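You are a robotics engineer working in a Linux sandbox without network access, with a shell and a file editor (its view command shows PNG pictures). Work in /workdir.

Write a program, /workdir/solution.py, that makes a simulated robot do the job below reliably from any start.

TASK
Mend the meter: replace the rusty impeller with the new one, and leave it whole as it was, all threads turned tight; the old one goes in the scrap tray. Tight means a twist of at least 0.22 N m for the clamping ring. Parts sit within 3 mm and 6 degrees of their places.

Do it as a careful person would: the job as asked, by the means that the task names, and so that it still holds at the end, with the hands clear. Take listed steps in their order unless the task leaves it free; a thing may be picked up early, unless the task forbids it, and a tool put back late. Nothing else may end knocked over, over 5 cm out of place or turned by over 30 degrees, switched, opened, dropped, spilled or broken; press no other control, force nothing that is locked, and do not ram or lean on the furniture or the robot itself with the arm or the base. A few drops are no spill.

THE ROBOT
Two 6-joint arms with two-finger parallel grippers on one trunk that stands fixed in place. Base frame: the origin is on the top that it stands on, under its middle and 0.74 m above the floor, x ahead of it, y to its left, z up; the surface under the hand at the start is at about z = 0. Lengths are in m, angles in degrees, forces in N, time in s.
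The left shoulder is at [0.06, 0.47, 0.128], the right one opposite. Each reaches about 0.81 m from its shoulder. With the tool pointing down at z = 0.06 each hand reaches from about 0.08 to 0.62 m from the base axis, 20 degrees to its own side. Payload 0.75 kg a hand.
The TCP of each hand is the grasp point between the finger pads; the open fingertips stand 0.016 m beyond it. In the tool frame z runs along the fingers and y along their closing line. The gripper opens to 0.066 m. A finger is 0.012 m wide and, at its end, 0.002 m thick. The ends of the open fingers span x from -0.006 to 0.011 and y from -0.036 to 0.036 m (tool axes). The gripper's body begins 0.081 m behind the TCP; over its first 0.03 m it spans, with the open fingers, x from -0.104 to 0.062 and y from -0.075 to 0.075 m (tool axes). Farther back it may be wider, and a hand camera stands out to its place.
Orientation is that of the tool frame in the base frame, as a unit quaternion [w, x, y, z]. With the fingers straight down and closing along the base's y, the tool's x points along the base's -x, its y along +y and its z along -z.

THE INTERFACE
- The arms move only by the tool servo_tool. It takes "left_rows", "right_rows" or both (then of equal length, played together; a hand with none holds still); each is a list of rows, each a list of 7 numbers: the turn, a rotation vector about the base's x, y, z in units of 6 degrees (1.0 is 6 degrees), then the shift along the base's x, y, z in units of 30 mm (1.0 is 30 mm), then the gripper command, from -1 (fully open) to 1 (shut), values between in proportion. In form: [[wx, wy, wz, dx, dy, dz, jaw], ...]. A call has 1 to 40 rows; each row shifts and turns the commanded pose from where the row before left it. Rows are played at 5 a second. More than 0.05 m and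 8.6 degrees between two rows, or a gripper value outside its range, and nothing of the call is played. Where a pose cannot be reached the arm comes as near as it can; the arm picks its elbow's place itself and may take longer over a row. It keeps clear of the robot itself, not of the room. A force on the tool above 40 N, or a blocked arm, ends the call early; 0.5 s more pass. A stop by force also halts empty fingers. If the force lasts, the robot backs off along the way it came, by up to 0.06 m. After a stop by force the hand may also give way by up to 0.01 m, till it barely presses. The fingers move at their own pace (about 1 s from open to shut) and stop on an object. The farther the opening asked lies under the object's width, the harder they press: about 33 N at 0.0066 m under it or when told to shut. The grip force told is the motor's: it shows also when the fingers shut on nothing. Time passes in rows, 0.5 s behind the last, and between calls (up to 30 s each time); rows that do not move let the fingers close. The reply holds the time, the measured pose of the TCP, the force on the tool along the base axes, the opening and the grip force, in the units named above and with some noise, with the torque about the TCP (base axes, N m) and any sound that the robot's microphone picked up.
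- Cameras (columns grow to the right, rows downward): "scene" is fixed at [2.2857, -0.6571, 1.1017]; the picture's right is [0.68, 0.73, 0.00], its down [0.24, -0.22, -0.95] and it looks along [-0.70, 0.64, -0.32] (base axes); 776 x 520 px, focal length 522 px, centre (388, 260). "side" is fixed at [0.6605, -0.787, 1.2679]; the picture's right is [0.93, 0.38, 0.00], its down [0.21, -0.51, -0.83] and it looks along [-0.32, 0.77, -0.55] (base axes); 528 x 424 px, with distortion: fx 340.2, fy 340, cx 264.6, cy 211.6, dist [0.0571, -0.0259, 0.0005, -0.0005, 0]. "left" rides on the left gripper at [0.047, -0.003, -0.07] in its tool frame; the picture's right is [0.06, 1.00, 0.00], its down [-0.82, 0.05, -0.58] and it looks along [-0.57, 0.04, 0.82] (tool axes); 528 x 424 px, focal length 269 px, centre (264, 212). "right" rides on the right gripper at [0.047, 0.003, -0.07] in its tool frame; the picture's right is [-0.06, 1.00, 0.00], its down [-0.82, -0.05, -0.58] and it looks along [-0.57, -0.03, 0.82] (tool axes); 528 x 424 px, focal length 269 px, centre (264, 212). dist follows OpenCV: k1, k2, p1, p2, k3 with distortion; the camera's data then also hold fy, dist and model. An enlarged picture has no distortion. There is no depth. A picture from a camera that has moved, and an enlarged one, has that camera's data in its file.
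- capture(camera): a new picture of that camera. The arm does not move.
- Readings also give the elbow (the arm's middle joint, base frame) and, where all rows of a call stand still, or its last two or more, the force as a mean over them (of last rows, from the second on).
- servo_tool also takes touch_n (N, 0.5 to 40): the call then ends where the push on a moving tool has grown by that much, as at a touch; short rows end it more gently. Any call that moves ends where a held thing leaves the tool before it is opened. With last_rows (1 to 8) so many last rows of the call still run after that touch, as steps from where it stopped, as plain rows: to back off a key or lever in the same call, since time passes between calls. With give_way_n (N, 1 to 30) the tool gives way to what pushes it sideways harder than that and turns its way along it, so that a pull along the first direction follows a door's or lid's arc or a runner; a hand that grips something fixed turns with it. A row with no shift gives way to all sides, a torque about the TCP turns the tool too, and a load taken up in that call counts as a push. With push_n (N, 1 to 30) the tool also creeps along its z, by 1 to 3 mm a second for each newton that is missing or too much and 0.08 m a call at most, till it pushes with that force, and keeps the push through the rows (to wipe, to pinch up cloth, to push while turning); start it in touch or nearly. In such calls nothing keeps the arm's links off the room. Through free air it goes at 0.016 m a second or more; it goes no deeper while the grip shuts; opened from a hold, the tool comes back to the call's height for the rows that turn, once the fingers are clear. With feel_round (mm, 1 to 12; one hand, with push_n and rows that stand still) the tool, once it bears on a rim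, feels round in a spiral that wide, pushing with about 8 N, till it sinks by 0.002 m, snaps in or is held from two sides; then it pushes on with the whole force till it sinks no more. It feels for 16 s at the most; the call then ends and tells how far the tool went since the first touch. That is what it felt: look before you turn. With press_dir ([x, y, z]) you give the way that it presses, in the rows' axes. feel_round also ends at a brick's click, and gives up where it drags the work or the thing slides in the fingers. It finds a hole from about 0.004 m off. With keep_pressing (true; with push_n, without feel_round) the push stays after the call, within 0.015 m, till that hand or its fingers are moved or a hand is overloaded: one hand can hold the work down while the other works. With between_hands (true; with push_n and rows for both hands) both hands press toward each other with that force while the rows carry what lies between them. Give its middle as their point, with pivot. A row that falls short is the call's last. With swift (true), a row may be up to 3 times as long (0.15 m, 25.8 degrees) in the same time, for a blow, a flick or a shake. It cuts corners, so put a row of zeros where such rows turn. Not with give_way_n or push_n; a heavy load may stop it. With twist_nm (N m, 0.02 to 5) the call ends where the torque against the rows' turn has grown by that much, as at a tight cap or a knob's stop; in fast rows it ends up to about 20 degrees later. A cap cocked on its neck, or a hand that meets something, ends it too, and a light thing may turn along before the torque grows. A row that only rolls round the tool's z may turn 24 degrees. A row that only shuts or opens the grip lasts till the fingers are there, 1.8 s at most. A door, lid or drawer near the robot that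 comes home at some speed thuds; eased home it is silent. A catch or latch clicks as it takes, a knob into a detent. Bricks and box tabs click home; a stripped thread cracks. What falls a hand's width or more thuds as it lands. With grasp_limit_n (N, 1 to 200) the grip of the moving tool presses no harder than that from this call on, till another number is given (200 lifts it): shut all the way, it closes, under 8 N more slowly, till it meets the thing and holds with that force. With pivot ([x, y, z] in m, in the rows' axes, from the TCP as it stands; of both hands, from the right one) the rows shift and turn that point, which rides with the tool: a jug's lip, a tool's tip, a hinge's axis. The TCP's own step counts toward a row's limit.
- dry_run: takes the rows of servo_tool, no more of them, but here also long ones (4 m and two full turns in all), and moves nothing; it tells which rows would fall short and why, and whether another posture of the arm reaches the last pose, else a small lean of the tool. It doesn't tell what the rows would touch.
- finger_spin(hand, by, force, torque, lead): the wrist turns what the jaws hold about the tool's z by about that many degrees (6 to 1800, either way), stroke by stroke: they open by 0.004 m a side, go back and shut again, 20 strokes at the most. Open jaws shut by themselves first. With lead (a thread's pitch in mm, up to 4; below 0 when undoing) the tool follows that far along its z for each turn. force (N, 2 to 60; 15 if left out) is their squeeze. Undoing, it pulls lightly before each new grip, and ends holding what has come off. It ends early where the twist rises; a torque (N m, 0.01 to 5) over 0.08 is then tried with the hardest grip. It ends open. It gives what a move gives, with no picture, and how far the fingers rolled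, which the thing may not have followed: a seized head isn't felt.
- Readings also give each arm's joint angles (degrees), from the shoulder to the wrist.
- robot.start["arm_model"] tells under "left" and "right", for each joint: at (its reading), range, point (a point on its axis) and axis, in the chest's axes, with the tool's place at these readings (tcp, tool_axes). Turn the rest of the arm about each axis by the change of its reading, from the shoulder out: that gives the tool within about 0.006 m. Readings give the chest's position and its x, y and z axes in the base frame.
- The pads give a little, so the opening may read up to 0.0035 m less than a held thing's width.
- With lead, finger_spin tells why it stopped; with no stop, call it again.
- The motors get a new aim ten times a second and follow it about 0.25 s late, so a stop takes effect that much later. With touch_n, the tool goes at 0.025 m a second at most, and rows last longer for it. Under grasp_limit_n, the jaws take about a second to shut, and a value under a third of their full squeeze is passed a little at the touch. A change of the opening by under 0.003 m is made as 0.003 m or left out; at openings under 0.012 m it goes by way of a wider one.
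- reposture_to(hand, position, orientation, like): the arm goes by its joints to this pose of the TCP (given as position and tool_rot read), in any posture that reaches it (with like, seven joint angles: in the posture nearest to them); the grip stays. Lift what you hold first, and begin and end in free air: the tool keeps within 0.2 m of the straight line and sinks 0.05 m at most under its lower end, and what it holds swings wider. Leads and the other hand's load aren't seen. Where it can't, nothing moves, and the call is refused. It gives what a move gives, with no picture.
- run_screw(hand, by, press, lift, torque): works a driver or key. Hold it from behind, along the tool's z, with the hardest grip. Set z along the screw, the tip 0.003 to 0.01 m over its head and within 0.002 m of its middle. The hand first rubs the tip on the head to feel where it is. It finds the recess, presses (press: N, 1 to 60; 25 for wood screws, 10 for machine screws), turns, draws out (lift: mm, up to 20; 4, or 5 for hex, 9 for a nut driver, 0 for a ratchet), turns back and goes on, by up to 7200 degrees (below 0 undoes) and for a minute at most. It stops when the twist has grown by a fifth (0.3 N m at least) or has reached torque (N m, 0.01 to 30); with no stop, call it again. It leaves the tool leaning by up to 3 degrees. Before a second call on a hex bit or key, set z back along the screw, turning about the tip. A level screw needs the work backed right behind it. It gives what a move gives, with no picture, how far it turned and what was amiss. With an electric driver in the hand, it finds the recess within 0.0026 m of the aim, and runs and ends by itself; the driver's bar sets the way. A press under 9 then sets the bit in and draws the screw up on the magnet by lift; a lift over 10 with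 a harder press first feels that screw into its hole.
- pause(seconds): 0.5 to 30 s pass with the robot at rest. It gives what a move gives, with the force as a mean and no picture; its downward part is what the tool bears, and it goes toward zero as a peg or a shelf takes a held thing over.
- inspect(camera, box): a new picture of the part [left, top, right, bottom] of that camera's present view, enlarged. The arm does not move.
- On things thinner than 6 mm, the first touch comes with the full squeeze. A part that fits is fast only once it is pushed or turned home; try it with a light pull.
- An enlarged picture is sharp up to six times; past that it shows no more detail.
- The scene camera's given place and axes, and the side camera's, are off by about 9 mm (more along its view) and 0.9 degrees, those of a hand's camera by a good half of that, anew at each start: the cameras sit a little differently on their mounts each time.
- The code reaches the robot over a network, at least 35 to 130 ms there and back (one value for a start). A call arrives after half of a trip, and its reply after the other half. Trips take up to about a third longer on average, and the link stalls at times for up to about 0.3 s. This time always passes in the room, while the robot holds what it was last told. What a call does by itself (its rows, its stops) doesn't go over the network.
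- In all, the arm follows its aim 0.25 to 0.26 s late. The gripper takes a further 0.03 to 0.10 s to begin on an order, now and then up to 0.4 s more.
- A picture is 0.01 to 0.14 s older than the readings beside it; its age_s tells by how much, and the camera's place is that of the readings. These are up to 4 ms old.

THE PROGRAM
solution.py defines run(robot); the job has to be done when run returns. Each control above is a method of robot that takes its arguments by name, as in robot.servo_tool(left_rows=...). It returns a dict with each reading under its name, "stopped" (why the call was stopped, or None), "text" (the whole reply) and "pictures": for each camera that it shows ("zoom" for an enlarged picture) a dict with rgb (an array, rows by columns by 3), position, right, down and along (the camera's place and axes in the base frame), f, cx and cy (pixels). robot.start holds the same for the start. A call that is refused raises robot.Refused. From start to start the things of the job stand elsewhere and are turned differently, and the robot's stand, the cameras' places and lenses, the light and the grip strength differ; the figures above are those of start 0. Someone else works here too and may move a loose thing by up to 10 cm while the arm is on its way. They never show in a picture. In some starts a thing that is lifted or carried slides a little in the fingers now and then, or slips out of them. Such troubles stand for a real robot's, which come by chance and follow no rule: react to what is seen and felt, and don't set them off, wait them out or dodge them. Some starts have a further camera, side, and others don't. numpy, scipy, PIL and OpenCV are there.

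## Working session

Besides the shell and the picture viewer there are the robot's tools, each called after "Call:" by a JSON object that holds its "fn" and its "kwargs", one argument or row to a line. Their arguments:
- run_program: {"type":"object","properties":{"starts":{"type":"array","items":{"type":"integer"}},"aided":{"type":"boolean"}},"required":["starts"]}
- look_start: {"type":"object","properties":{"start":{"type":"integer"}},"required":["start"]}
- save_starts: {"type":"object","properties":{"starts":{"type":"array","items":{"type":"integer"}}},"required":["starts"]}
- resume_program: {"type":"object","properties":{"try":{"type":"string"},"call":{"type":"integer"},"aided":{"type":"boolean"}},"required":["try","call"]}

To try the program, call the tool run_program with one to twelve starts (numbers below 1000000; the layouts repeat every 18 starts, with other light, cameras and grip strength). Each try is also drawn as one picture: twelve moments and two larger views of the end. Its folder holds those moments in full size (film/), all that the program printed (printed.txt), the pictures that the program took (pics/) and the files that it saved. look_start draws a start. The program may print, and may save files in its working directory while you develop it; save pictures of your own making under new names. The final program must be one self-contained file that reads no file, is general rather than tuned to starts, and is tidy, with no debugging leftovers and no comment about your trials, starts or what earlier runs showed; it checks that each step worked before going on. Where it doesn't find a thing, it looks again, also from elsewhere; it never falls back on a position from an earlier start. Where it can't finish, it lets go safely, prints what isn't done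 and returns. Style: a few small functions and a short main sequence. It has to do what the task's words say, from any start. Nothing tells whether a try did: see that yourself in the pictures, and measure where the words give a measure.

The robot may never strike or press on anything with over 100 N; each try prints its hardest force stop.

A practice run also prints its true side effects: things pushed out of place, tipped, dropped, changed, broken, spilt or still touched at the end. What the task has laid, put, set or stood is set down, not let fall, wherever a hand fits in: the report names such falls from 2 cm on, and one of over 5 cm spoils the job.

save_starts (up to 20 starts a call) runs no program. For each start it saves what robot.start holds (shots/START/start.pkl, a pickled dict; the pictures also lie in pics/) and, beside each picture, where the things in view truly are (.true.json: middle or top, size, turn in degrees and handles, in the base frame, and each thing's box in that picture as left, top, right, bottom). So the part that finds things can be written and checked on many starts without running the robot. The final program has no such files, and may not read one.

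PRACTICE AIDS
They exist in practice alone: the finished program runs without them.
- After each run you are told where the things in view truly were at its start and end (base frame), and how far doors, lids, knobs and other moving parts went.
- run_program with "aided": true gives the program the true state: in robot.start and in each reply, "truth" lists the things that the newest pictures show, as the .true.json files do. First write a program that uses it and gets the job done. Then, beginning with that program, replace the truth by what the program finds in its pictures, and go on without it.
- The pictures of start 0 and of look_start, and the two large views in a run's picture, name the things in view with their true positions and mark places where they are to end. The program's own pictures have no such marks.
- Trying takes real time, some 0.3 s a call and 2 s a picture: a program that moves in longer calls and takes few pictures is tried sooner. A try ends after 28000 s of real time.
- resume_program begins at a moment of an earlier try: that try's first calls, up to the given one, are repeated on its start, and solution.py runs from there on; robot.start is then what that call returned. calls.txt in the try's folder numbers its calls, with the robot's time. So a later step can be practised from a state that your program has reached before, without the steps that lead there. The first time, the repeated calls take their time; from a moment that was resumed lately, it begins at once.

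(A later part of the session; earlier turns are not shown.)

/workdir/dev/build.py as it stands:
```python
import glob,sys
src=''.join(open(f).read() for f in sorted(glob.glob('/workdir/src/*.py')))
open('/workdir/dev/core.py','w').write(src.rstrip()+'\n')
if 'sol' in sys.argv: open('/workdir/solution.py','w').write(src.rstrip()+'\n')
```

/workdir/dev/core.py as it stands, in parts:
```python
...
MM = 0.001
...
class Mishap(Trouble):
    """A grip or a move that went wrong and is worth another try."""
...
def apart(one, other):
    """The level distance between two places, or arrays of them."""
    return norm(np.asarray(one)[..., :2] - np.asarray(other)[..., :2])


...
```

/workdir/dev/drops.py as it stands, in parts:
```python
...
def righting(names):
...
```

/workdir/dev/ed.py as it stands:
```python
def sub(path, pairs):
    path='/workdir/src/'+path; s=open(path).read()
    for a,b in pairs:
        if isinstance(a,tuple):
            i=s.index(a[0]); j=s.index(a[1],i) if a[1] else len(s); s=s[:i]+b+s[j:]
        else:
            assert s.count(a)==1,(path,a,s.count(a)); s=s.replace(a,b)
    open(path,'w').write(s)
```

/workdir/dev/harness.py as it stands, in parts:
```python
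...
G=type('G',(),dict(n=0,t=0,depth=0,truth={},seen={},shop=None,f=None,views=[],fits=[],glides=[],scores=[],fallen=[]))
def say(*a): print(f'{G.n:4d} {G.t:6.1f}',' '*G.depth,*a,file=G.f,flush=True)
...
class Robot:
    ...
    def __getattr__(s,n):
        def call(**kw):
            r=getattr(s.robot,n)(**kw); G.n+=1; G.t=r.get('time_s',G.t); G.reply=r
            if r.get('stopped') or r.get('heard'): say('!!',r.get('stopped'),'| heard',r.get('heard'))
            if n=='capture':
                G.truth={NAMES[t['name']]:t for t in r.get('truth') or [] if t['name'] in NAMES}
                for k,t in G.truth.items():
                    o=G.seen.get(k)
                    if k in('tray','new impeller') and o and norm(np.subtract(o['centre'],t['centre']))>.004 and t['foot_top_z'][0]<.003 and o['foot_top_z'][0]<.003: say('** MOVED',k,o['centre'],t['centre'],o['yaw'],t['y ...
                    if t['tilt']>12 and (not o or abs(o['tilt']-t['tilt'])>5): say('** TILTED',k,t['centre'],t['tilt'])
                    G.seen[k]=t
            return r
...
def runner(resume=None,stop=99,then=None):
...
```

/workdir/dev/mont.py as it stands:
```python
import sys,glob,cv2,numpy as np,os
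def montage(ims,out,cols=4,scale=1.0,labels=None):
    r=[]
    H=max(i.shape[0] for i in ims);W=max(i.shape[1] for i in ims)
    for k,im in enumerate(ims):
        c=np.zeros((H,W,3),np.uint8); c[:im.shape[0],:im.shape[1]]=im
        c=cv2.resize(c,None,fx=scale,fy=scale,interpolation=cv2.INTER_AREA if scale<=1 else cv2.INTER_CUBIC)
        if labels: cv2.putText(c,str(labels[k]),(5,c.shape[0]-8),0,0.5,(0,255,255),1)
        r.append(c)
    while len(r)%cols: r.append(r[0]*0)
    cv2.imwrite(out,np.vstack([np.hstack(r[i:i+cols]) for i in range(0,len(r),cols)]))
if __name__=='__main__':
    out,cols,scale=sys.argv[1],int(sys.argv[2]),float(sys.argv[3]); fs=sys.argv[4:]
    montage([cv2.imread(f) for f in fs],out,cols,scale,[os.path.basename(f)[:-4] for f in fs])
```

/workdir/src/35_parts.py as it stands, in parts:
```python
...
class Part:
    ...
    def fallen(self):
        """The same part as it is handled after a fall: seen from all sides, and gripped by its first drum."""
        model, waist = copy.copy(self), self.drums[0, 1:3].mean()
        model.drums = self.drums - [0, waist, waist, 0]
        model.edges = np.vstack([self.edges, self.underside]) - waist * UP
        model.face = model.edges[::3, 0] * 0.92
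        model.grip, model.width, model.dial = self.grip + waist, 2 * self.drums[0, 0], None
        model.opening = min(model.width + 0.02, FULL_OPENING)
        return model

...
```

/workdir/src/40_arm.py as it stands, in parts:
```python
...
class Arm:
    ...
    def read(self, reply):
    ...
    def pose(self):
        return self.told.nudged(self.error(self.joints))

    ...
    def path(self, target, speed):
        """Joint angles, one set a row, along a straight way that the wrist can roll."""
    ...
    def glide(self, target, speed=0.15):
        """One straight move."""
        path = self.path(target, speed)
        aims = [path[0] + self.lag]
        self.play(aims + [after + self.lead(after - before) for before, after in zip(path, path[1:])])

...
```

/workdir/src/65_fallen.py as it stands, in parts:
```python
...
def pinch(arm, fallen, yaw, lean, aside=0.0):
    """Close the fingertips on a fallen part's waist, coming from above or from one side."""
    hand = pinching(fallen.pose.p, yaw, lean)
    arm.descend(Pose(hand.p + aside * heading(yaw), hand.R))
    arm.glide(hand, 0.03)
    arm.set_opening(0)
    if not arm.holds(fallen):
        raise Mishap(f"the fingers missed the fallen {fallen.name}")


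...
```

```bash
cd /workdir; python3 - <<'E'
s=open('dev/harness.py').read()
s=s.replace("            if n=='capture':","            if n=='servo_tool' and 'out of reach' in r['text']: say('!! SHORT',[l for l in r['text'].split('\\n') if 'out of reach' in l])\n            if n=='capture':")
open('dev/harness.py','w').write(s)
E
python3 dev/build.py; cat > solution.py <<'E'
import sys; sys.path.insert(0,'/workdir/dev')
from drops import *
run=runner('045_start411/ck5',5,righting(['hoo','reg','pla','rus']))
E
cat > dev/lg.sh <<'E'
#!/bin/bash
# short log of a run
grep -v "glide\|look \|roll\|make_way\|sweep\|set_opening . 0\.0" $(ls -d /workdir/runs/$1*)/log.txt | cut -c1-${2:-190}
E
chmod +x dev/lg.sh
```

```text
(no output)
```

Call:
{"fn": "resume_program", "kwargs": {
  "try": "045_start411",
  "call": 282,
  "aided": true
}}

```text
start 411: the program ran to its end; ended at 808 s after 243 calls; force stops 0; side effects: none; picture: runs/049_start411/film.png
truly, at the start (base frame, m): new impeller middle [0.095, 0.03, 0.025], turned -147.0 degrees; meter register middle [0.245, 0.0, 0.087], turned 90.0 degrees; meter hood middle [0.245, 0.0, 0.077], turned 90.0 degrees; scrap top [0.02, 0.14, 0.004], turned 90.0 degrees; scrap tray middle [0.02, 0.14, 0.015], turned 90.0 degrees
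truly, at the end (base frame, m): 
The meter is mended.
```

```bash
cd /workdir; dev/lg.sh 049
```

```text
 286  426.1  find_again right hood
 286  426.1   search right hood
 289  431.6     ** TILTED register [0.391, -0.091, 0.024] 90
 289  431.6     ** TILTED hood [0.491, -0.202, 0.027] 180
 289  431.6     ** TILTED rusty impeller [0.161, -0.127, 0.025] 180
 311  457.8    FALLEN hood [305, 307, 309] [ 495. -204.    0.] [0.31 0.39 0.68] TRUE [0.491, -0.202, 0.027] tilt 180 err [-2.2 -0.7 -2.2] tilt 180 foot -2
 311  457.8   stand_up right hood
 311  457.8    lift_fallen right hood
 316  480.8     pinch right hood 2.618 0.025
 323  488.9        set_opening r 0 p[ 485.1 -200.    45. ] wr118 F[-11.1  -6.7   0. ] T-0.14 w64.0
 325  491.4    set_down right hood ([ 348.4 -290.1    0. ] y122 t180.0) 3.142 0.00622
 332  500.2       push r 3 p[ 347.1 -286.7   44. ] wr89 F[-0.3  0.6 11.5] T-0.08 w64.0
 336  504.4    FIT hood pic 336 [0.73 0.72 0.73 0.72] step [ 2.5 -0.4 -1.3  0.   0.   0. ] err [-2.9  0.3 -1.3] tilt 180.0/180 yaw 122/59.0
 336  504.4    pinch right hood 2.128 0.6632
 341  511.0       set_opening r 0 p[ 347.3 -283.4   42.6] wr89 lean38 F[0.7 0.7 4.5] T0.02 w63.8
 342  512.4    set_down right hood ([ 348.4 -290.1    0. ] y122 t180.0) 1.745 -0.733
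 347  519.9       push r 3 p[ 350.3 -293.3   41.4] wr90 lean42 F[ 1.6 -1.   7.7] T0.1 w63.8
 351  525.3      ** TILTED hood [0.344, -0.28, 0.032] 100
 351  525.3    FIT hood pic 351 [0.28 0.49 0.29 0.53] step [ 0.6 -2.5 -2.2 -3.8 -2.5 -0.5] err [-1.3 -2.4 -3.3] tilt 104.6/100 yaw 121/39.0
 351  525.3    pinch right hood 2.128 0.6632
 356  532.5       set_opening r 0 p[ 345.8 -286.2   36.5] wr89 lean38 F[-5.4 -5.3  0.9] T-0.14 w63.1
 357  533.9    set_down right hood ([ 348.4 -290.1    0. ] y122 t180.0) 0.1745 -0.9076
 362  541.9       push r 3 p[ 352.3 -293.8   23.1] wr91 lean52 F[-1.2 -1.3  7.7] T0.01 w63.1
 367  547.6  FIT hood pic 367 [0.73 0.73] step [1.2 0.3 0.  0.  0.  0. ] 
 371  554.4  find_again right register
 371  554.4   search right register
 374  560.2     ** TILTED plate [0.115, -0.118, 0.017] 122
 396  585.6    FALLEN register [386, 390, 394] [390. -93.   0.] [0.35 0.47 0.47] TRUE [0.391, -0.091, 0.024] tilt 90 err [-2.4 -1.1 -0.3] tilt 90 foot -0
 396  585.6   stand_up right register
 396  585.6    lift_fallen right register
 400  607.5     pinch right register 2.243 0
 407  615.3        set_opening r 0 p[386.9 -90.7  29.5] wr79 F[0.6 2.6 1.5] T-0.01 w46.6
 409  618.1    set_down right register ([ 358.7 -496.8    0. ] y85 t180.0) 1.571 0.003555
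 415  627.7       push r 3 p[ 358.7 -493.6   27.7] wr90 F[-0.5 -2.4  9.8] T-0.01 w46.6
 419  632.9    FIT register pic 419 [0.28 0.35 0.28 0.35] step [-1.7  1.9 -0.   2.8 -0.3  0.6] err [-2.2  2.7 -0.2] tilt 87.2/90 yaw 85/-5.0
 419  632.9    pinch right register 1.481 0.6632
 424  640.4       set_opening r 0 p[ 355.3 -487.4   27.1] wr88 lean38 F[ 6.6  2.7 -0.2] T-0.07 w46.2
 425  641.8    set_down right register ([ 358.7 -496.8    0. ] y85 t180.0) -0.9076
 431  650.4       push r 3 p[ 359.3 -501.6   19.2] wr91 lean52 F[ 1.1 -3.3  6. ] T-0.01 w46.2
 436  657.0  FIT register pic 436 [0.71 0.71] step [  1.3   1.8   0.    0.    0.  -44. ] err [-2.   1.7 -0. ] tilt 0.0/0 yaw -44/-39.0
 436  657.0  FAILED the register has been turned
 440  664.8  find_again right plate
 440  664.8   search right plate
 466  696.7    FALLEN plate [456, 460, 464] [ 114. -123.    0.] [0.54 0.54 0.54] TRUE [0.115, -0.118, 0.017] tilt 122 err [-1.4 -0.2 -1.4] tilt 123 foot -0
 466  696.7   stand_up right plate
 466  696.7    lift_fallen right plate
 471  717.8     pinch right plate 1.563 0
 475  723.5        set_opening r 0 p[ 116.7 -133.2   15.2] wr8 F[-1.8 -0.5  7. ] T0.12 w38.7
 475  723.5      XX Mishap the fingers missed the fallen plate
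 475  723.5  FAILED the fingers missed the fallen plate
 480  730.5  find_again right rusty impeller
 480  730.5   search right rusty impeller
 489  743.1     ** TILTED rusty impeller [0.204, -0.19, 0.014] 107
 506  763.2    FALLEN rusty impeller [496, 500, 504] [ 198. -192.    0.] [0.16 0.24 0.25] TRUE [0.204, -0.19, 0.014] tilt 107 err [-2.1  0.2 -2.5] tilt 109 foot -2
 506  763.2   stand_up right rusty impeller
 506  763.2    lift_fallen right rusty impeller
 511  788.9     pinch right rusty impeller 0.6146 0
 518  796.7        set_opening r 0 p[ 207.8 -186.    17.7] wr-27 F[3.1 2.2 4.1] T0.05 w11.7
 518  796.7      XX Mishap the fingers missed the fallen rusty impeller
 518  796.7  FAILED the fingers missed the fallen rusty impeller
 521  801.8  PRINT The meter is mended.
 521  801.8  withdraw
 525  807.9  END cpu 73 rss 465
```

```bash
cd /workdir; awk '$1>=466 && $1<=479' runs/049_start411/log.txt | cut -c1-200; python3 dev/mont.py my/t.png 3 0.8 runs/049_start411/pics/*{464,471,483}_right.png 2>&1 | tail -1; ls runs/049_start411/pics | sed -n 1,200p | tr '\n' ' ' | cut -c1-900
```

```text
 466  696.7       look 466 [-0.4  0.1  0.1 -0.  -0.1  0. ] 
 466  696.7    FALLEN plate [456, 460, 464] [ 114. -123.    0.] [0.54 0.54 0.54] TRUE [0.115, -0.118, 0.017] tilt 122 err [-1.4 -0.2 -1.4] tilt 123 foot -0
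 466  696.7   stand_up right plate
 466  696.7    lift_fallen right plate
 467  710.4       set_opening r 0.0636 p[ 114.2 -123.9  145.8] wr-149 F[-0.6 -1.8 -0.8] T0.07 w66.0
 468  711.1       glide r miss [-0.2  0.3  1.9  0.6 -0.3 -0.2] p[ 114.1 -123.6  151.9] wr-149 F[-0.9  0.  -5.6] T0.01 w66.0
 469  716.4       glide r miss [-1.1  1.9  0.5  0.3  0.2 -0.8] p[ 112.5 -120.7  152.4] wr7 F[-0.1 -3.8 -0.6] T-0.1 w66.0
 470  717.8       glide r miss [ 1.5  0.2  1.6  0.4  0.2 -0.1] p[ 115.  -122.3   80. ] wr8 F[-1.1  2.6  4. ] T-0.05 w66.0
 471  717.8       look 471 [ 0.   0.2  0.6  0.  -0.1 -0. ] 
 471  717.8     pinch right plate 1.563 0
 472  719.1        glide r miss [-0.2  1.4 -0.8 -0.  -0.1  0.7] p[ 113.3 -121.2   64.8] wr9 F[0.6 1.5 5.6] T0.0 w66.0
 473  720.1        glide r miss [-5.1  9.6 13.7  2.4 -0.1  0.9] p[ 108.4 -113.    63.5] wr8 F[-3.5  3.7 21.5] T0.17 w65.1
 474  722.1        glide r miss [  4.3 -10.  -13.   -2.1  -0.2  -0.6] p[ 117.8 -132.5   15.4] wr9 F[-0.5  1.1  4.2] T0.05 w66.0
 475  723.5        set_opening r 0 p[ 116.7 -133.2   15.2] wr8 F[-1.8 -0.5  7. ] T0.12 w38.7
 475  723.5      XX Mishap the fingers missed the fallen plate
 475  723.5  FAILED the fingers missed the fallen plate
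 476  725.3    set_opening r 0.066 p[ 115.4 -133.2   15.4] wr8 F[-0.9 -0.2 -0.3] T0.06 w65.8
 477  726.5    glide r miss [ 2.1  0.2 -2.  -0.2 -0.  -0.4] p[ 117.4 -133.    33.4] wr8 F[-0.3 -1.1 -5.6] T0.01 w65.8
 478  728.5    glide r miss [ 1.5 -3.4 -1.7  0.1 -0.2 -0.4] p[ 116.9 -136.6  198.3] wr8 F[ 0.4 -1.  -5.4] T-0.08 w65.8
 478  728.5  make_way right
 479  729.7    glide r miss [-0.1  0.4  1.   0.1 -0.3  0.8] p[ 160.9 -126.6  201. ] wr1 F[-2.7 -9.9 -4.5] T0.08 w65.8
AttributeError: 'NoneType' object has no attribute 'shape'
322_right.json 322_right.png 330_right.json 330_right.png 332_right.json 332_right.png 334_right.json 334_right.png 336_right.json 336_right.png 338_right.json 338_right.png 340_right.json 340_right.png 342_right.json 342_right.png 344_right.json 344_right.png 347_right.json 347_right.png 349_right.json 349_right.png 351_right.json 351_right.png 353_right.json 353_right.png 359_right.json 359_right.png 380_right.json 380_right.png 395_right.json 395_right.png 412_right.json 412_right.png 419_right.json 419_right.png 422_right.json 422_right.png 424_right.json 424_right.png 426_right.json 426_right.png 428_right.json 428_right.png 430_right.json 430_right.png 432_right.json 432_right.png 434_right.json 434_right.png 436_right.json 436_right.png 438_right.json 438_right.png 440_right.json 440_right.png 442_right.json 442_right.png 447_right.json 447_right.png 467_right.json 467_right.png 4
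```

```bash
cd /workdir/dev; python3 - <<'E'
from ed import sub
sub('35_parts.py',[("self.grip + waist, 2 * self.drums[0, 0], None","self.grip + waist, 2 * self.drums[:, 0].max(), None")])
sub('65_fallen.py',[('''    arm.glide(hand, 0.03)
''','''    if arm.pose.p[2] > hand.p[2] + 12 * MM:
        raise Mishap(f"the fingers do not get down round the fallen {fallen.name}")
    arm.glide(hand, 0.03)
''')])
E
grep -h "left the\|slip" ../runs/04[0-3]*/log.txt ../runs/03*/log.txt 2>/dev/null| cut -c1-220 | head -20
cat > faults.py <<'E'
"""practice only: let carried parts go at random moments, as a slip would"""
from harness import *
import harness
def faulty(chance=0.35,only=None,seed=0,resume=None,stop=99,late=(1.0,4.5)):
    S=type('S',(),dict(left=None,rng=None,done=set()))
    realpick=core.pick
    def pick(shop,arm,part,goal):
        if S.rng is None: S.rng=np.random.default_rng(seed+int(abs(shop.bench.pose.p[0])*1e8)%1000000)
        key=(part.name,apart(goal.p,shop.bench.pose.p)<.01)
        S.left=None; S.arm=arm; S.part=part
        if key not in S.done and (only is None or part.name[:3] in only):
            S.done.add(key)
            if S.rng.random()<chance: S.want=S.rng.uniform(*late); S.left='armed'
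        return realpick(shop,arm,part,goal)
    core.pick=pick
    get=Robot.__getattr__
    def __getattr__(s,n):
        call=get(s,n)
        if n!='servo_tool': return call
        def servo(**kw):
            if S.left is None or S.arm.part is not S.part or S.part.turns>0.1: return call(**kw)
            key=S.arm.name+'_rows'; rows=kw.get(key)
            if not rows or len(kw)>1: return call(**kw)
            if S.left=='armed':
                if sum(r[5] for r in rows)>0.3: S.left=G.t+S.want
                else: return call(**kw)
            i=max(int((S.left-G.t)*5),0)
            if i>=len(rows) or rows[0][6]!=1: return call(**kw)
            S.left=None; jaw=max(1-2*(S.arm.opening+0.012)/0.066,-1)
            rows=rows[:i]+[r[:6]+[jaw] for r in rows[i:i+3]]
            say('#### INJECT',S.part.name); call(**{key:rows+[[0]*6+[jaw]]}); r=call(**{key:[[0]*6+[1]]*3})
            r['stopped']='the held thing left the tool (injected)'; return r
        return servo
    Robot.__getattr__=__getattr__
    return runner(resume,stop)
E
cd ..; python3 dev/build.py; cat > solution.py <<'E'
import sys; sys.path.insert(0,'/workdir/dev')
from faults import *
run=faulty(0.35)
E
```

```text
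  76  109.6      !! stopped in row 7 (right hand): the held thing left the tool; the commanded pose is now the measured one | heard None
  76  109.6      XX Mishap stopped in row 7 (right hand): the held thing left the tool
  76  109.6   PRINT Trying again: stopped in row 7 (right hand): the held thing left the tool
  73  105.8     !! stopped in row 1 (left hand): the held thing left the tool; the commanded pose is now the measured one | heard None
  73  105.8     XX Mishap stopped in row 1 (left hand): the held thing left the tool
  73  105.8   PRINT Trying again: stopped in row 1 (left hand): the held thing left the tool
 339  477.0     !! stopped in row 4 (right hand): the held thing left the tool; the commanded pose is now the measured one | heard None
 339  477.0     XX Mishap stopped in row 4 (right hand): the held thing left the tool
 339  477.0   PRINT Trying again: stopped in row 4 (right hand): the held thing left the tool
 140  223.3      !! stopped in row 3 (right hand): the held thing left the tool; the commanded pose is now the measured one | heard None
 140  223.3      XX Mishap stopped in row 3 (right hand): the held thing left the tool
 140  223.3   PRINT Trying again: stopped in row 3 (right hand): the held thing left the tool
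 144  234.4     !! stopped in row 2 (right hand): the held thing left the tool; the commanded pose is now the measured one | heard None
 144  234.4     XX Mishap stopped in row 2 (right hand): the held thing left the tool
 144  234.4   PRINT Trying again: stopped in row 2 (right hand): the held thing left the tool
```

Call:
{"fn": "run_program", "kwargs": {
  "starts": [420,421,422,423,424,425],
  "aided": true
}}

```text
start 420: the program ran to its end; ended at 95 s after 58 calls; force stops 0; side effects: none; picture: runs/050_start420/film.png
truly, at the start (base frame, m): new impeller middle [0.124, -0.029, 0.025], turned 13.0 degrees; meter register middle [0.245, 0.05, 0.087], turned 90.0 degrees; meter hood middle [0.245, 0.05, 0.077], turned 90.0 degrees; scrap top [0.02, 0.19, 0.004], turned 90.0 degrees; scrap tray middle [0.02, 0.19, 0.015], turned 90.0 degrees
truly, at the end (base frame, m): new impeller middle [0.124, -0.029, 0.025], turned 13.0 degrees; meter register middle [0.245, 0.05, 0.087], turned 90.0 degrees; meter hood middle [0.245, 0.05, 0.077], turned 90.0 degrees; scrap top [0.02, 0.19, 0.004], turned 90.0 degrees
Stopped: the bolts of the meter's base plate do not show. Not done: lay_aside hood, lay_aside register, lay_aside ring, lay_aside plate, scrap rusty impeller, refit new impeller, refit plate, refit ring, refit register, refit hood

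start 421: the program ran to its end; ended at 1698 s after 975 calls; force stops 0; side effects: none; picture: runs/050_start421/film.png
truly, at the start (base frame, m): new impeller middle [0.141, -0.071, 0.025], turned 142.0 degrees; meter register middle [0.245, 0.0, 0.087], turned 90.0 degrees; meter hood middle [0.245, 0.0, 0.077], turned 90.0 degrees; scrap top [0.02, 0.14, 0.004], turned 90.0 degrees; scrap tray middle [0.02, 0.14, 0.015], turned 90.0 degrees
truly, at the end (base frame, m): new impeller middle [0.245, 0.001, 0.053], turned 141.0 degrees; meter register middle [0.246, 0.0, 0.087], turned 89.0 degrees; clamping ring middle [0.245, 0.0, 0.066], turned 59.0 degrees; meter hood middle [0.245, 0.0, 0.077], turned -150.0 degrees; rusty impeller middle [0.012, 0.14, 0.029], turned 164.0 degrees; scrap top [0.02, 0.14, 0.004], turned 90.0 degrees
Trying again: the held thing left the tool (injected)
Trying again: the held thing left the tool (injected)
Trying again: stopped in row 5 (right hand): the held thing left the tool
Trying again: the held thing left the tool (injected)
Trying again: the fingers missed the fallen rusty impeller
Trying again: stopped in row 3 (left hand): the held thing left the tool
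Trying again: the held thing left the tool (injected)
The meter is mended.

start 422: the program ran to its end; ended at 888 s after 584 calls; force stops 0; side effects: none; picture: runs/050_start422/film.png
truly, at the start (base frame, m): new impeller middle [0.146, -0.039, 0.025], turned -76.0 degrees; meter register middle [0.18, -0.244, 0.087], turned -45.0 degrees; meter hood middle [0.18, -0.244, 0.077], turned -45.0 degrees; scrap top [0.438, -0.184, 0.004], turned -45.0 degrees; scrap tray middle [0.438, -0.184, 0.015], turned -45.0 degrees
truly, at the end (base frame, m): new impeller middle [0.181, -0.244, 0.053], turned -75.0 degrees; meter register middle [0.181, -0.244, 0.087], turned -39.0 degrees; meter hood middle [0.18, -0.244, 0.077], turned 130.0 degrees; rusty impeller middle [0.444, -0.183, 0.029], turned -45.0 degrees; scrap top [0.439, -0.184, 0.004], turned -45.0 degrees; scrap tray middle [0.439, -0.184, 0.015], turned -45.0 degrees
Trying again: the held thing left the tool (injected)
The meter is mended.

start 423: the program ran to its end; ended at 501 s after 366 calls; force stops 0; side effects: none; picture: runs/050_start423/film.png
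truly, at the start (base frame, m): new impeller middle [0.025, -0.224, 0.025], turned -89.0 degrees; meter register middle [0.245, 0.0, 0.087], turned 90.0 degrees; meter hood middle [0.245, 0.0, 0.077], turned 90.0 degrees; scrap top [0.02, 0.14, 0.004], turned 90.0 degrees; scrap tray middle [0.02, 0.14, 0.015], turned 90.0 degrees
truly, at the end (base frame, m): new impeller middle [0.025, -0.224, 0.025], turned -89.0 degrees; meter register middle [0.245, 0.0, 0.087], turned 90.0 degrees; clamping ring middle [0.245, 0.0, 0.066], turned 90.0 degrees; meter hood middle [0.146, -0.07, 0.027], turned -68.0 degrees; scrap top [0.02, 0.14, 0.004], turned 90.0 degrees
Trying again: the held thing left the tool (injected)
Stopped: the hood could not be moved. Not done: lay_aside hood, lay_aside register, lay_aside ring, lay_aside plate, scrap rusty impeller, refit new impeller, refit plate, refit ring, refit register, refit hood

start 424: the program ran to its end; ended at 1056 s after 624 calls; force stops 0; side effects: none; picture: runs/050_start424/film.png
truly, at the start (base frame, m): new impeller middle [0.366, 0.035, 0.025], turned -153.0 degrees; meter register middle [0.245, 0.05, 0.087], turned 90.0 degrees; meter hood middle [0.245, 0.05, 0.077], turned 90.0 degrees; scrap top [0.02, 0.19, 0.004], turned 90.0 degrees; scrap tray middle [0.02, 0.19, 0.015], turned 90.0 degrees
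truly, at the end (base frame, m): new impeller middle [0.244, 0.05, 0.053], turned -173.0 degrees; meter register middle [0.245, 0.049, 0.087], turned 95.0 degrees; meter hood middle [0.245, 0.05, 0.077], turned 95.0 degrees; rusty impeller middle [0.012, 0.192, 0.029], turned 90.0 degrees; scrap top [0.02, 0.19, 0.004], turned 90.0 degrees
Trying again: the held thing left the tool (injected)
Trying again: the held thing left the tool (injected)
Trying again: the register has been turned
Trying again: the held thing left the tool (injected)
The meter is mended.

start 425: the program ran to its end; ended at 1176 s after 735 calls; force stops 0; side effects: none; picture: runs/050_start425/film.png
truly, at the start (base frame, m): new impeller middle [0.117, 0.008, 0.025], turned 20.0 degrees; meter register middle [0.173, -0.103, 0.087], turned 45.0 degrees; meter hood middle [0.173, -0.103, 0.077], turned 45.0 degrees; scrap top [0.113, 0.156, 0.004], turned 45.0 degrees
truly, at the end (base frame, m): sealing plate middle [0.174, -0.102, 0.07], turned 45.0 degrees; meter register middle [0.174, -0.102, 0.087], turned 47.0 degrees; meter hood middle [0.173, -0.103, 0.077], turned 46.0 degrees; rusty impeller middle [0.114, 0.154, 0.029], turned 140.0 degrees; scrap top [0.113, 0.156, 0.004], turned 45.0 degrees
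Trying again: the held thing left the tool (injected)
Trying again: the held thing left the tool (injected)
Trying again: the held thing left the tool (injected)
Trying again: the held thing left the tool (injected)
The meter is mended.
```

```bash
cd /workdir; cut -c1-170 runs/050_start420/log.txt | tail -42; ls runs/050_start420/pics/*.png | tail -8
```

```text
   7   12.1       glide l miss [-1.5  1.1  0.1 -0.4  0.1 -0.3] p[218.9 219.3 322.2] wr150 F[ 2.6 -2.4  2.7] T-0.13 w66.0
   8   12.9       glide l miss [-0.3 -0.5 -0.5  0.2  0.2  0.4] p[220.1 217.7 319.5] wr151 F[1.  1.2 3.2] T-0.13 w66.0
  10   15.3       roll l -1.047 p[220.6 217.  318. ] wr91 F[ 1.6 -2.4  4.5] T0.12 w66.0
  12   17.5       roll l -1.047 p[221.2 217.4 317.8] wr31 F[ 2.1 -1.9  3.3] T0.08 w66.0
  14   19.8       roll l -1.047 p[220.4 217.1 317.8] wr-29 F[ 0.5 -1.4  2.9] T0.12 w66.0
  16   22.0       roll l -1.047 p[220.6 217.  317.5] wr-89 F[-0.8 -1.1  0.5] T0.1 w66.0
  18   24.4       roll l -1.047 p[220.2 216.5 317.3] wr-149 F[ 1.4 -3.3  4.6] T0.13 w66.0
  19   24.4    sweep right 0.32
  20   27.9       glide r miss [ 3.1 -0.8 -2.2 -0.3 -0.2  0.3] p[ 221.4 -220.1  325.9] wr-149 F[-2.4 -4.5 -4.6] T0.09 w66.0
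  21   28.6       glide r miss [-0.7 -0.5  0.  -0.3 -0.2 -0.2] p[ 217.6 -219.8  320. ] wr-150 F[5.4 6.6 5. ] T0.12 w66.0
  23   30.9       roll r 1.047 p[ 215.  -218.9  320.1] wr-91 F[2.8 5.  3.4] T-0.12 w66.0
  25   33.1       roll r 1.047 p[ 215.  -219.1  320. ] wr-31 F[1.5 3.7 1.7] T-0.1 w66.0
  27   35.4       roll r 1.047 p[ 215.  -219.7  320.4] wr29 F[1.4 2.5 1.7] T-0.08 w66.0
  29   37.7       roll r 1.047 p[ 215.1 -220.7  320.3] wr89 F[-0.5 -0.9 -1.8] T-0.07 w66.0
  31   40.0       roll r 1.047 p[ 215.2 -221.8  320.4] wr149 F[-1.1 -1.6 -1.6] T-0.12 w66.0
  32   40.0   measure_meter
  32   40.0    make_way left
  33   50.2       glide r miss [ 1.5  2.4 -0.3  0.4 -0.2  1.3] p[ 301.5 -447.6  320.1] wr1 F[-6.   0.2 -6.2] T0.1 w66.0
  34   51.0       glide r miss [ 0.1  0.   1.7  0.4 -0.6 -0.2] p[ 300.1 -450.   321.7] wr-0 F[6.8 0.7 4.2] T0.18 w66.0
  35   52.4      glide l miss [ 1.5  1.6 -1.4 -0.5 -0.2 -0.6] p[241.5 103.6 315.9] wr-117 F[-4.7 10.1 -8.8] T-0.11 w66.0
  36   53.8      glide l miss [-0.4 -0.5  3.3  0.5 -0.1  0.2] p[239.6 101.5 223.3] wr-116 F[ 6.6 -9.9  3.4] T-0.08 w66.0
  38   59.9      glide l miss [ 0.4  0.8 -0.1  0.2  0.1 -0.5] p[240.4 102.8 223.2] wr63 F[ 0.2  1.  -1.4] T-0.11 w66.0
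  39   60.6      glide l miss [ 0.1 -1.3  0.2 -0.2 -0.1  0.3] p[240.1 100.7 220.2] wr64 F[ 1.2 -0.9  4.6] T-0.12 w66.0
  41   66.7      glide l miss [ 0.6 -2.6 -2.5  0.3  0.5  0.6] p[240.6  99.4 217.7] wr-115 F[ 2.1 -5.5  3.5] T0.12 w66.0
  42   67.7      glide l miss [-2.1  0.6  0.2  0.3  0.1  0. ] p[237.9 102.6 170.2] wr-116 F[ 4.7 -8.7  2.5] T0.08 w66.0
  44   73.8      glide l miss [ 1.8  2.2  0.5 -0.5 -0.  -0.8] p[241.8 104.2 170.7] wr63 F[ 3.8 -6.3  0.4] T-0.12 w66.0
  45   74.5      glide l miss [-0.4 -1.5 -0.6 -0.2 -0.2 -0.1] p[239.6 100.5 169.4] wr64 F[-3.5  8.9 -3.5] T-0.09 w66.0
  47   76.0      glide l miss [-0.8 -0.1  0.2  0.1 -0.1  0. ] p[238.8 100.4 189.6] wr64 F[ 0.9 -0.2 -5.1] T-0.09 w66.0
  48   76.8      glide l miss [ 1.   1.6  2.  -0.3 -0.2  0.5] p[240.6 102.1 202. ] wr64 F[-0.8 -0.1 -5.6] T0.01 w66.0
  49   80.0      glide l miss [ 0.2 -2.5 -1.  -0.  -0.2 -0.5] p[240.2  99.5 201. ] wr150 F[-3.   5.2 -2.3] T-0.09 w66.0
  50   80.8      glide l miss [ 0.2  0.9 -0.1  0.2 -0.   0.2] p[240.2 102.9 199.9] wr150 F[  4.  -10.7   2.1] T-0.11 w66.0
  52   86.9      glide l miss [-1.8  1.1 -0.4 -0.  -0.2  1. ] p[238.2 103.1 199.6] wr-25 F[-0.9  2.2 -3.5] T0.13 w66.0
  53   87.7      glide l miss [ 1.1  0.5 -1.  -0.1 -0.2 -0.2] p[241.1 102.5 199. ] wr-26 F[-5.1  9.  -4.8] T0.11 w66.0
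  54   87.7    XX Trouble the bolts of the meter's base plate do not show
  54   87.7  PRINT Stopped: the bolts of the meter's base plate do not show. Not done: lay_aside hood, lay_aside register, lay_aside ring, lay_aside plate, scrap rusty im
  54   87.7  withdraw
  54   87.7   make_way
  55   89.1      glide l miss [ 0.9 -0.7  0.5 -0.2  0.2 -0. ] p[242.  101.8 219.5] wr-26 F[-2.7  2.9 -5.1] T0.1 w66.0
  56   90.7      glide l miss [-0.7  0.9 -1.  -0.2 -0.1 -0.3] p[240.4 103.4 319. ] wr-27 F[-5.1 11.5 -7.8] T0.05 w66.0
  57   93.9      glide l miss [ 1.1  1.7  4.7  0.2 -0.4 -0.4] p[301.1 451.7 324.7] wr-1 F[-6.4  1.4 -6.8] T-0.11 w66.0
  58   94.7      glide l miss [-0.6 -0.2  1.7  0.2 -0.4  0. ] p[299.4 449.8 321.7] wr0 F[4.9 0.3 6.1] T-0.09 w66.0
  58   94.7  END cpu 6 rss 324
runs/050_start420/pics/036_right.png
runs/050_start420/pics/038_right.png
runs/050_start420/pics/044_left.png
runs/050_start420/pics/048_left.png
runs/050_start420/pics/052_left.png
runs/050_start420/pics/056_left.png
runs/050_start420/pics/062_left.png
runs/050_start420/pics/066_left.png
```

```bash
cd /workdir; dev/lg.sh 050_start423 | tail -50
```

```text
 261  382.7    lower right ([147. -69.  50.] y90 t0.0)
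 263  383.6     FIT hood pic 263 [0.72 0.73 0.72 0.73] step [-0.4 -1.2 -0.2  0.   0.   0. ] err [ 2.2  1.  -1.3] tilt 0.1/0 yaw 76/-67.0
 265  386.6     FIT hood pic 265 [0.73 0.74 0.73 0.74] step [-0.1 -0.2  0.5  0.   0.   0. ] err [2.6 0.4 0.1] tilt 0.1/0 yaw 75/-68.0
 270  393.4       push r 3 p[146.1 -68.6  48. ] wr-3 F[0.6 2.2 6.4] T-0.11 w54.2
 270  393.4    let_go right 0.045
 273  397.5    confirm right hood ([147. -69.  50.] y90 t0.0)
 274  397.5     FIT hood pic 274 [0.75 0.75 0.75 0.75] step [0.8 0.6 0.  0.  0.  0. ] err [2.  1.2 0. ] tilt 0.0/0 yaw 90/-68.0
 274  397.5   pick right hood ([147. -69.  50.] y90 t0.0)
 276  397.5    take_hold right hood ([0. 0. 0.] y-15 t180.0)
 278  400.0     FIT hood pic 278 [0.74 0.74] step [-0.   0.2  0.   0.   0.   0. ] err [2.  1.4 0. ] tilt 0.0/0 yaw 90/-68.0
 283  404.8     FIT hood pic 283 [0.75 0.75] step [ 0.  -0.2  0.   0.   0.   0. ] err [2.  1.2 0. ] tilt 0.0/0 yaw 90/-68.0
 288  410.8       set_opening r 0 p[147.  -67.6  48.6] wr-3 F[1.9 6.8 7.6] T0.16 w54.2
 290  413.6   put right hood ([147. -69.  50.] y90 t0.0)
 290  413.6    lower right ([147. -69.  50.] y90 t0.0)
 292  414.3     FIT hood pic 292 [0.74 0.75 0.75 0.75] step [-0.3 -0.9 -0.3  0.   0.   0. ] err [ 2.   0.9 -0.3] tilt 0.1/0 yaw 75/-68.0
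 294  417.2     FIT hood pic 294 [0.73 0.74 0.74 0.74] step [-0.   0.  -0.1  0.   0.   0. ] err [2.3 1.1 0. ] tilt 0.2/0 yaw 75/-68.0
 299  424.0       push r 3 p[146.6 -68.1  49.2] wr-3 F[-1.9  0.6  6.4] T-0.12 w54.2
 299  424.0    let_go right 0.045
 302  427.8    confirm right hood ([147. -69.  50.] y90 t0.0)
 303  427.8     FIT hood pic 303 [0.74 0.74 0.74 0.74] step [0.9 0.8 0.  0.  0.  0. ] err [2.2 0.7 0. ] tilt 0.0/0 yaw 91/-68.0
 303  427.8   pick right hood ([147. -69.  50.] y91 t0.0)
 305  427.8    take_hold right hood ([0. 0. 0.] y-15 t180.0)
 307  430.2     FIT hood pic 307 [0.73 0.73] step [ 0.1 -0.1  0.   0.   0.   0. ] err [2.2 0.6 0. ] tilt 0.0/0 yaw 91/-68.0
 312  435.4     FIT hood pic 312 [0.75 0.75] step [0.  0.1 0.  0.  0.  0. ] err [2.2 0.8 0. ] tilt 0.0/0 yaw 91/-68.0
 317  442.1       set_opening r 0 p[148.3 -68.4  50.2] wr-2 F[0.2 6.1 7.1] T-0.06 w54.0
 319  444.8   put right hood ([147. -69.  50.] y91 t0.0)
 319  444.8    lower right ([147. -69.  50.] y91 t0.0)
 321  445.6     FIT hood pic 321 [0.74 0.74 0.74 0.74] step [-0.2 -0.8 -0.3  0.   0.   0. ] err [ 2.2  0.7 -1. ] tilt 0.1/0 yaw 76/-69.0
 323  448.6     FIT hood pic 323 [0.73 0.73 0.73 0.73] step [-0.   0.1  0.2  0.   0.   0. ] err [ 2.1  0.9 -0.2] tilt 0.1/0 yaw 76/-69.0
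 328  455.5       push r 3 p[146.4 -68.1  50.5] wr-2 F[-0.2  2.9  6.5] T-0.05 w54.0
 328  455.5    let_go right 0.045
 331  459.7    confirm right hood ([147. -69.  50.] y91 t0.0)
 332  459.7     FIT hood pic 332 [0.73 0.74 0.74 0.74] step [1.2 0.9 0.  0.  0.  0. ] err [2.3 0.9 0. ] tilt 0.0/0 yaw 91/-68.0
 332  459.7   pick right hood ([147. -69.  50.] y91 t0.0)
 334  459.7    take_hold right hood ([0. 0. 0.] y-15 t180.0)
 336  462.0     FIT hood pic 336 [0.74 0.74] step [ 0.  -0.1  0.   0.   0.   0. ] err [2.3 0.8 0. ] tilt 0.0/0 yaw 91/-68.0
 341  466.9     FIT hood pic 341 [0.75 0.75] step [-0. -0.  0.  0.  0.  0.] err [2.3 0.8 0. ] tilt 0.0/0 yaw 91/-68.0
 346  473.5       set_opening r 0 p[146.8 -69.4  48.4] wr-2 F[1.  0.4 4.9] T0.04 w54.0
 348  476.3   put right hood ([147. -69.  50.] y91 t0.0)
 348  476.3    lower right ([147. -69.  50.] y91 t0.0)
 350  477.1     FIT hood pic 350 [0.73 0.74 0.73 0.74] step [-0.2 -0.7 -0.6  0.   0.   0. ] err [ 2.3  1.3 -0.5] tilt 0.3/0 yaw 76/-69.0
 352  480.0     FIT hood pic 352 [0.72 0.73 0.72 0.73] step [-0.  0.  0.  0.  0.  0.] err [ 2.3  0.2 -0.4] tilt 0.1/0 yaw 76/-69.0
 357  486.8       push r 3 p[146.6 -70.4  48.7] wr-2 F[-0.1  2.4  5.3] T0.03 w54.0
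 357  486.8    let_go right 0.045
 360  491.0    confirm right hood ([147. -69.  50.] y91 t0.0)
 361  491.0     FIT hood pic 361 [0.74 0.74 0.74 0.74] step [1.3 0.8 0.  0.  0.  0. ] err [2.  0.9 0. ] tilt 0.0/0 yaw 91/-68.0
 361  491.0   XX Trouble the hood could not be moved
 361  491.0  PRINT Stopped: the hood could not be moved. Not done: lay_aside hood, lay_aside register, lay_aside ring, lay_aside plate, scrap rusty impeller, refit new impeller, refit plate,
 361  491.0  withdraw
 366  500.9  END cpu 93 rss 370
```

```bash
cd /workdir; dev/lg.sh 050_start423 | sed -n 1,48p; python3 dev/mont.py my/t.png 4 0.6 $(ls runs/050_start420/pics/*_left.png | sed -n '2,7p;8,9p') $(ls runs/050_start420/pics/*_right.png | sed -n '2,5p')
```

```text
   0    0.0   calibrate
  32   39.3   measure_meter
  42   64.6  survey ([246.4   1.4   0. ] y90 t0.0) [0.245, 0.0, 0.077] tray ([ 15. 141.   0.] y90 t0.0) [0.02, 0.14, 0.015] new ([  24. -219.   52.] y-0 t0.0) [0.025, -0.224, 0.025]
  42   64.6  CKPT 0 42
  42   64.6  lay_aside hood
  42   64.6   pick left hood ([381.  69.  50.] y90 t0.0)
  42   64.6    take_hold left hood ([0. 0. 0.] y-150 t180.0)
  50   75.6       set_opening l 0 p[246.6   2.   98.3] wr9 F[-0.4  2.   2.7] T-0.08 w54.2
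  51   76.8     !! None | heard pop
  52   78.0   put left hood ([381.  69.  50.] y90 t0.0)
  52   78.0    lower left ([381.  69.  50.] y90 t0.0)
  53   79.8      #### INJECT hood
  54   80.8      !! None | heard thud
  55   82.7      XX Mishap the held thing left the tool (injected)
  55   82.7   PRINT Trying again: the held thing left the tool (injected)
  55   82.7   recover hood
  56   84.5    find_again left hood
  56   84.5     search left hood
  59   90.7         ** TILTED hood [0.322, -0.005, 0.033] 166
  69  103.8      NOFALLEN hood [59, 63, 67] [246.4   1.4  50. ] [0.14 0.11 0.15] TRUE [0.322, -0.005, 0.033] tilt 166
  69  103.8      NOFALLEN hood [59, 63, 67] [246.4   1.4 100. ] [0.11 0.12 0.14] TRUE [0.322, -0.005, 0.033] tilt 166
  99  173.2      FALLEN hood [89, 93, 97] [336.  -6.   0.] [0.64 0.43 0.71] TRUE [0.322, -0.005, 0.033] tilt 166 err [ 0.3  2.  -1.2] tilt 166 foot -1
  99  173.2     stand_up right hood
  99  173.2      lift_fallen right hood
 103  195.4       pinch right hood 3.062 0.02422
 110  203.5          set_opening r 0 p[323.9  -0.9  51.1] wr114 F[-4.2 -6.6  0.6] T-0.05 w64.4
 112  206.2      set_down right hood ([ 344.1 -283.     0. ] y123 t180.0) 3.142 0.251
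 118  214.6         push r 3 p[ 341.9 -277.8   45.8] wr89 lean14 F[ 1.5 -0.2  6.7] T-0.11 w64.4
 122  218.4        ** TILTED hood [0.348, -0.284, 0.027] 180
 122  218.4      FIT hood pic 122 [0.53 0.63 0.7  0.7 ] step [ 5.8  1.2 -1.4  0.   0.   0. ] err [ 2.5  3.3 -1.4] tilt 180.0/180 yaw 123/127.0
 122  218.4      pinch right hood 2.154 0.6632
 127  225.2         set_opening r 0 p[ 347.4 -273.1   42.2] wr89 lean38 F[-3.2 -6.2  1.6] T-0.07 w64.0
 128  226.5      set_down right hood ([ 344.1 -283.     0. ] y123 t180.0) 1.745 -0.733
 133  234.2         push r 3 p[ 344.6 -285.8   40.9] wr90 lean42 F[ 1.2 -0.2  7.3] T0.0 w64.0
 137  239.6        ** TILTED hood [0.333, -0.276, 0.032] 100
 137  239.6      FIT hood pic 137 [0.25 0.4  0.25 0.42] step [ 1.  -2.9  0.9 -6.1 -3.8  1.2] err [ 4.   0.2 -0.8] tilt 107.2/100 yaw 125/174.0
 137  239.6      pinch right hood 2.154 0.6632
 142  246.9         set_opening r 0 p[ 340.1 -279.4   39.2] wr89 lean38 F[ 1.9  2.4 -0.5] T0.15 w63.4
 143  248.2      set_down right hood ([ 344.1 -283.     0. ] y123 t180.0) 0.1745 -0.9076
 148  256.0         push r 3 p[ 347.6 -287.2   22.3] wr91 lean52 F[-6.5 -2.7  7.1] T-0.04 w63.4
 151  261.3   pick right hood ([147. -69.  50.] y90 t0.0)
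 152  261.3    take_hold right hood ([0. 0. 0.] y-30 t180.0)
 155  265.1     FIT hood pic 155 [0.73 0.74] step [2.9 4.8 0.  0.  0.  0. ] err [3.  3.3 0. ] tilt 0.0/0 yaw 90/-68.0
 160  270.2     FIT hood pic 160 [0.74 0.74] step [ 0. -0.  0.  0.  0.  0.] err [3.1 3.3 0. ] tilt 0.0/0 yaw 90/-68.0
 165  277.2       set_opening r 0 p[ 346.9 -278.4   49.3] wr27 F[-2.  -0.8  2.6] T0.1 w54.2
 167  279.9   put right hood ([147. -69.  50.] y90 t0.0)
 167  279.9    lower right ([147. -69.  50.] y90 t0.0)
 171  284.1     FIT hood pic 171 [0.71 0.74 0.71 0.74] step [-0.4 -0.6 -0.   0.8 -0.5  0. ] err [ 2.4  1.2 -0.4] tilt 0.9/0 yaw 60/-68.0
```

View /workdir/my/t.png

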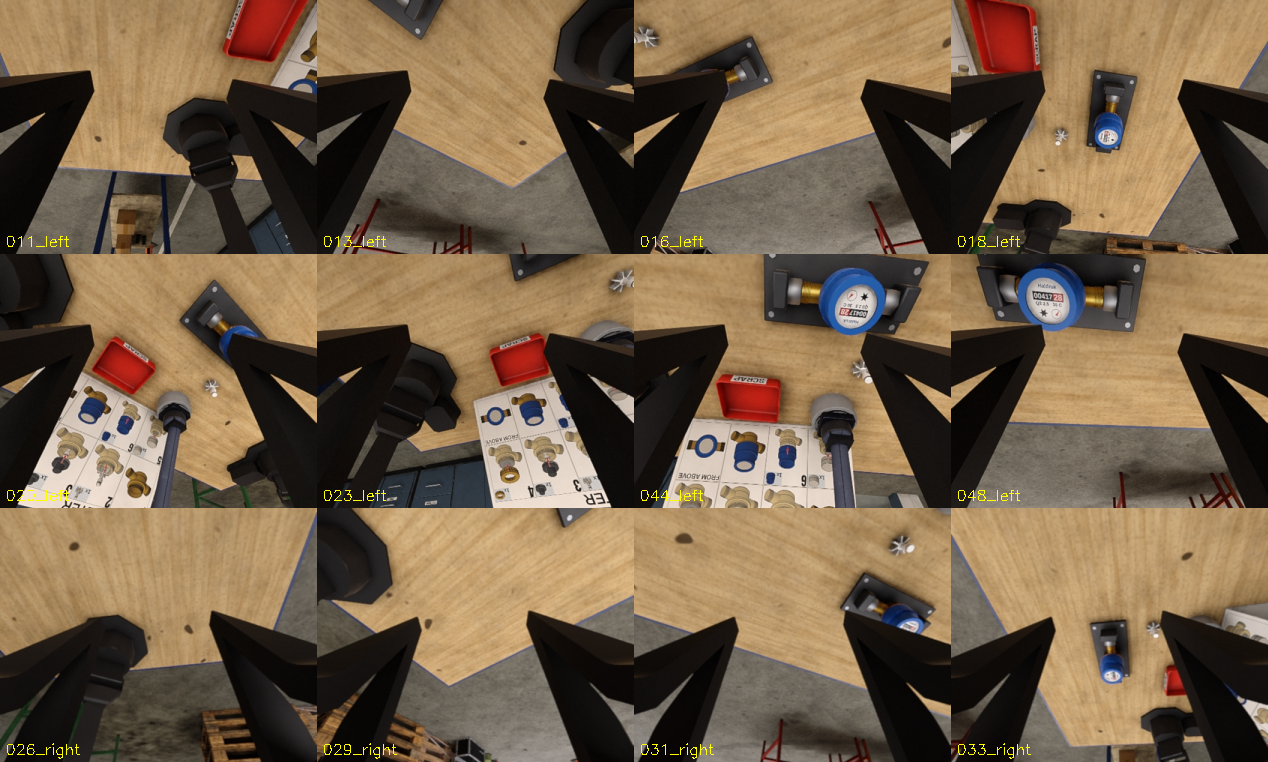

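```bash
cd /workdir; cat dev/data.py | head -60; cat > dev/t2.py <<'E'
import sys; sys.path.insert(0,'/workdir/dev')
from data import *
E
```

```text
import sys; sys.path.insert(0,'/workdir/dev')
from core import *
import pickle, time, glob, json, os
from mont import montage
np.set_printoptions(precision=4, suppress=True, linewidth=200)
U=np.repeat([1000,57.3],3)
HEIGHT={'hood':.054,'register':.026,'ring':.016,'plate':.028,'new impeller':.05,'rusty impeller':.05}
PARTS={p.name:p for p in make_parts()}
class Run:
    def __init__(s,run):
        s.dir=f'/workdir/runs/{run}'; s.name=run; s.d=pickle.load(open(s.dir+'/views.pkl','rb')); s.views={v['n']:v for v in s.d['views']}; s.fits=s.d['fits']
        s.files=sorted([f for f in glob.glob(s.dir+'/pics/*.png') if not os.path.basename(f).startswith('000')],key=lambda f:int(os.path.basename(f).split('_')[0]))
        s.file=dict(zip(list(s.views)[::-1],s.files[::-1]))
    def view(s,n):
        d=s.views[n]; rgb=cv2.imread(s.file[n])[...,::-1].copy()
        v=View(dict(rgb=rgb,f=d['f'],cx=d['centre'][0]+.5,cy=d['centre'][1]+.5,right=[1,0,0],down=[0,1,0],along=[0,0,1],position=[0,0,0]),Pose(*d['pose']))
        m=Pose(*d['mount']); balance(v,d['wood']); v.clear=1-finger_shadow(v,m,d['opening']); v.tool=v.pose@m.inverse(); v.things=d['truth']; v.n=n; v.d=d
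        return v
def true_pose(p,t): return upright(t['centre'],t['centre'][2]-HEIGHT[p.name]/2+p.grip,t['yaw']*DEG)
def draw(v,p,pose,r=None,size=300,dots=True):
    c=v.pixels(pose.place([0,0,-p.grip/2])); r=r or 1.5*v.f*.034/norm(pose.p-v.pose.p); k=size/2/r
    im=cv2.warpAffine(v.rgb[...,::-1]*(.6+.4*v.clear[...,None]),np.array([[k,0,size/2-k*c[0]],[0,k,size/2-k*c[1]]]),(size,size),flags=cv2.INTER_CUBIC).clip(0,255).astype(np.uint8)
    P=p.edges[:,0]; P=P[p.shows(P,pose.inverse().place(v.pose.p))]
    for q in (v.pixels(pose.place(P))-c)*k+size/2 if dots else []: cv2.circle(im,(int(q[0]*16),int(q[1]*16)),14,(0,255,0),-1,cv2.LINE_AA,4)
    return im
```

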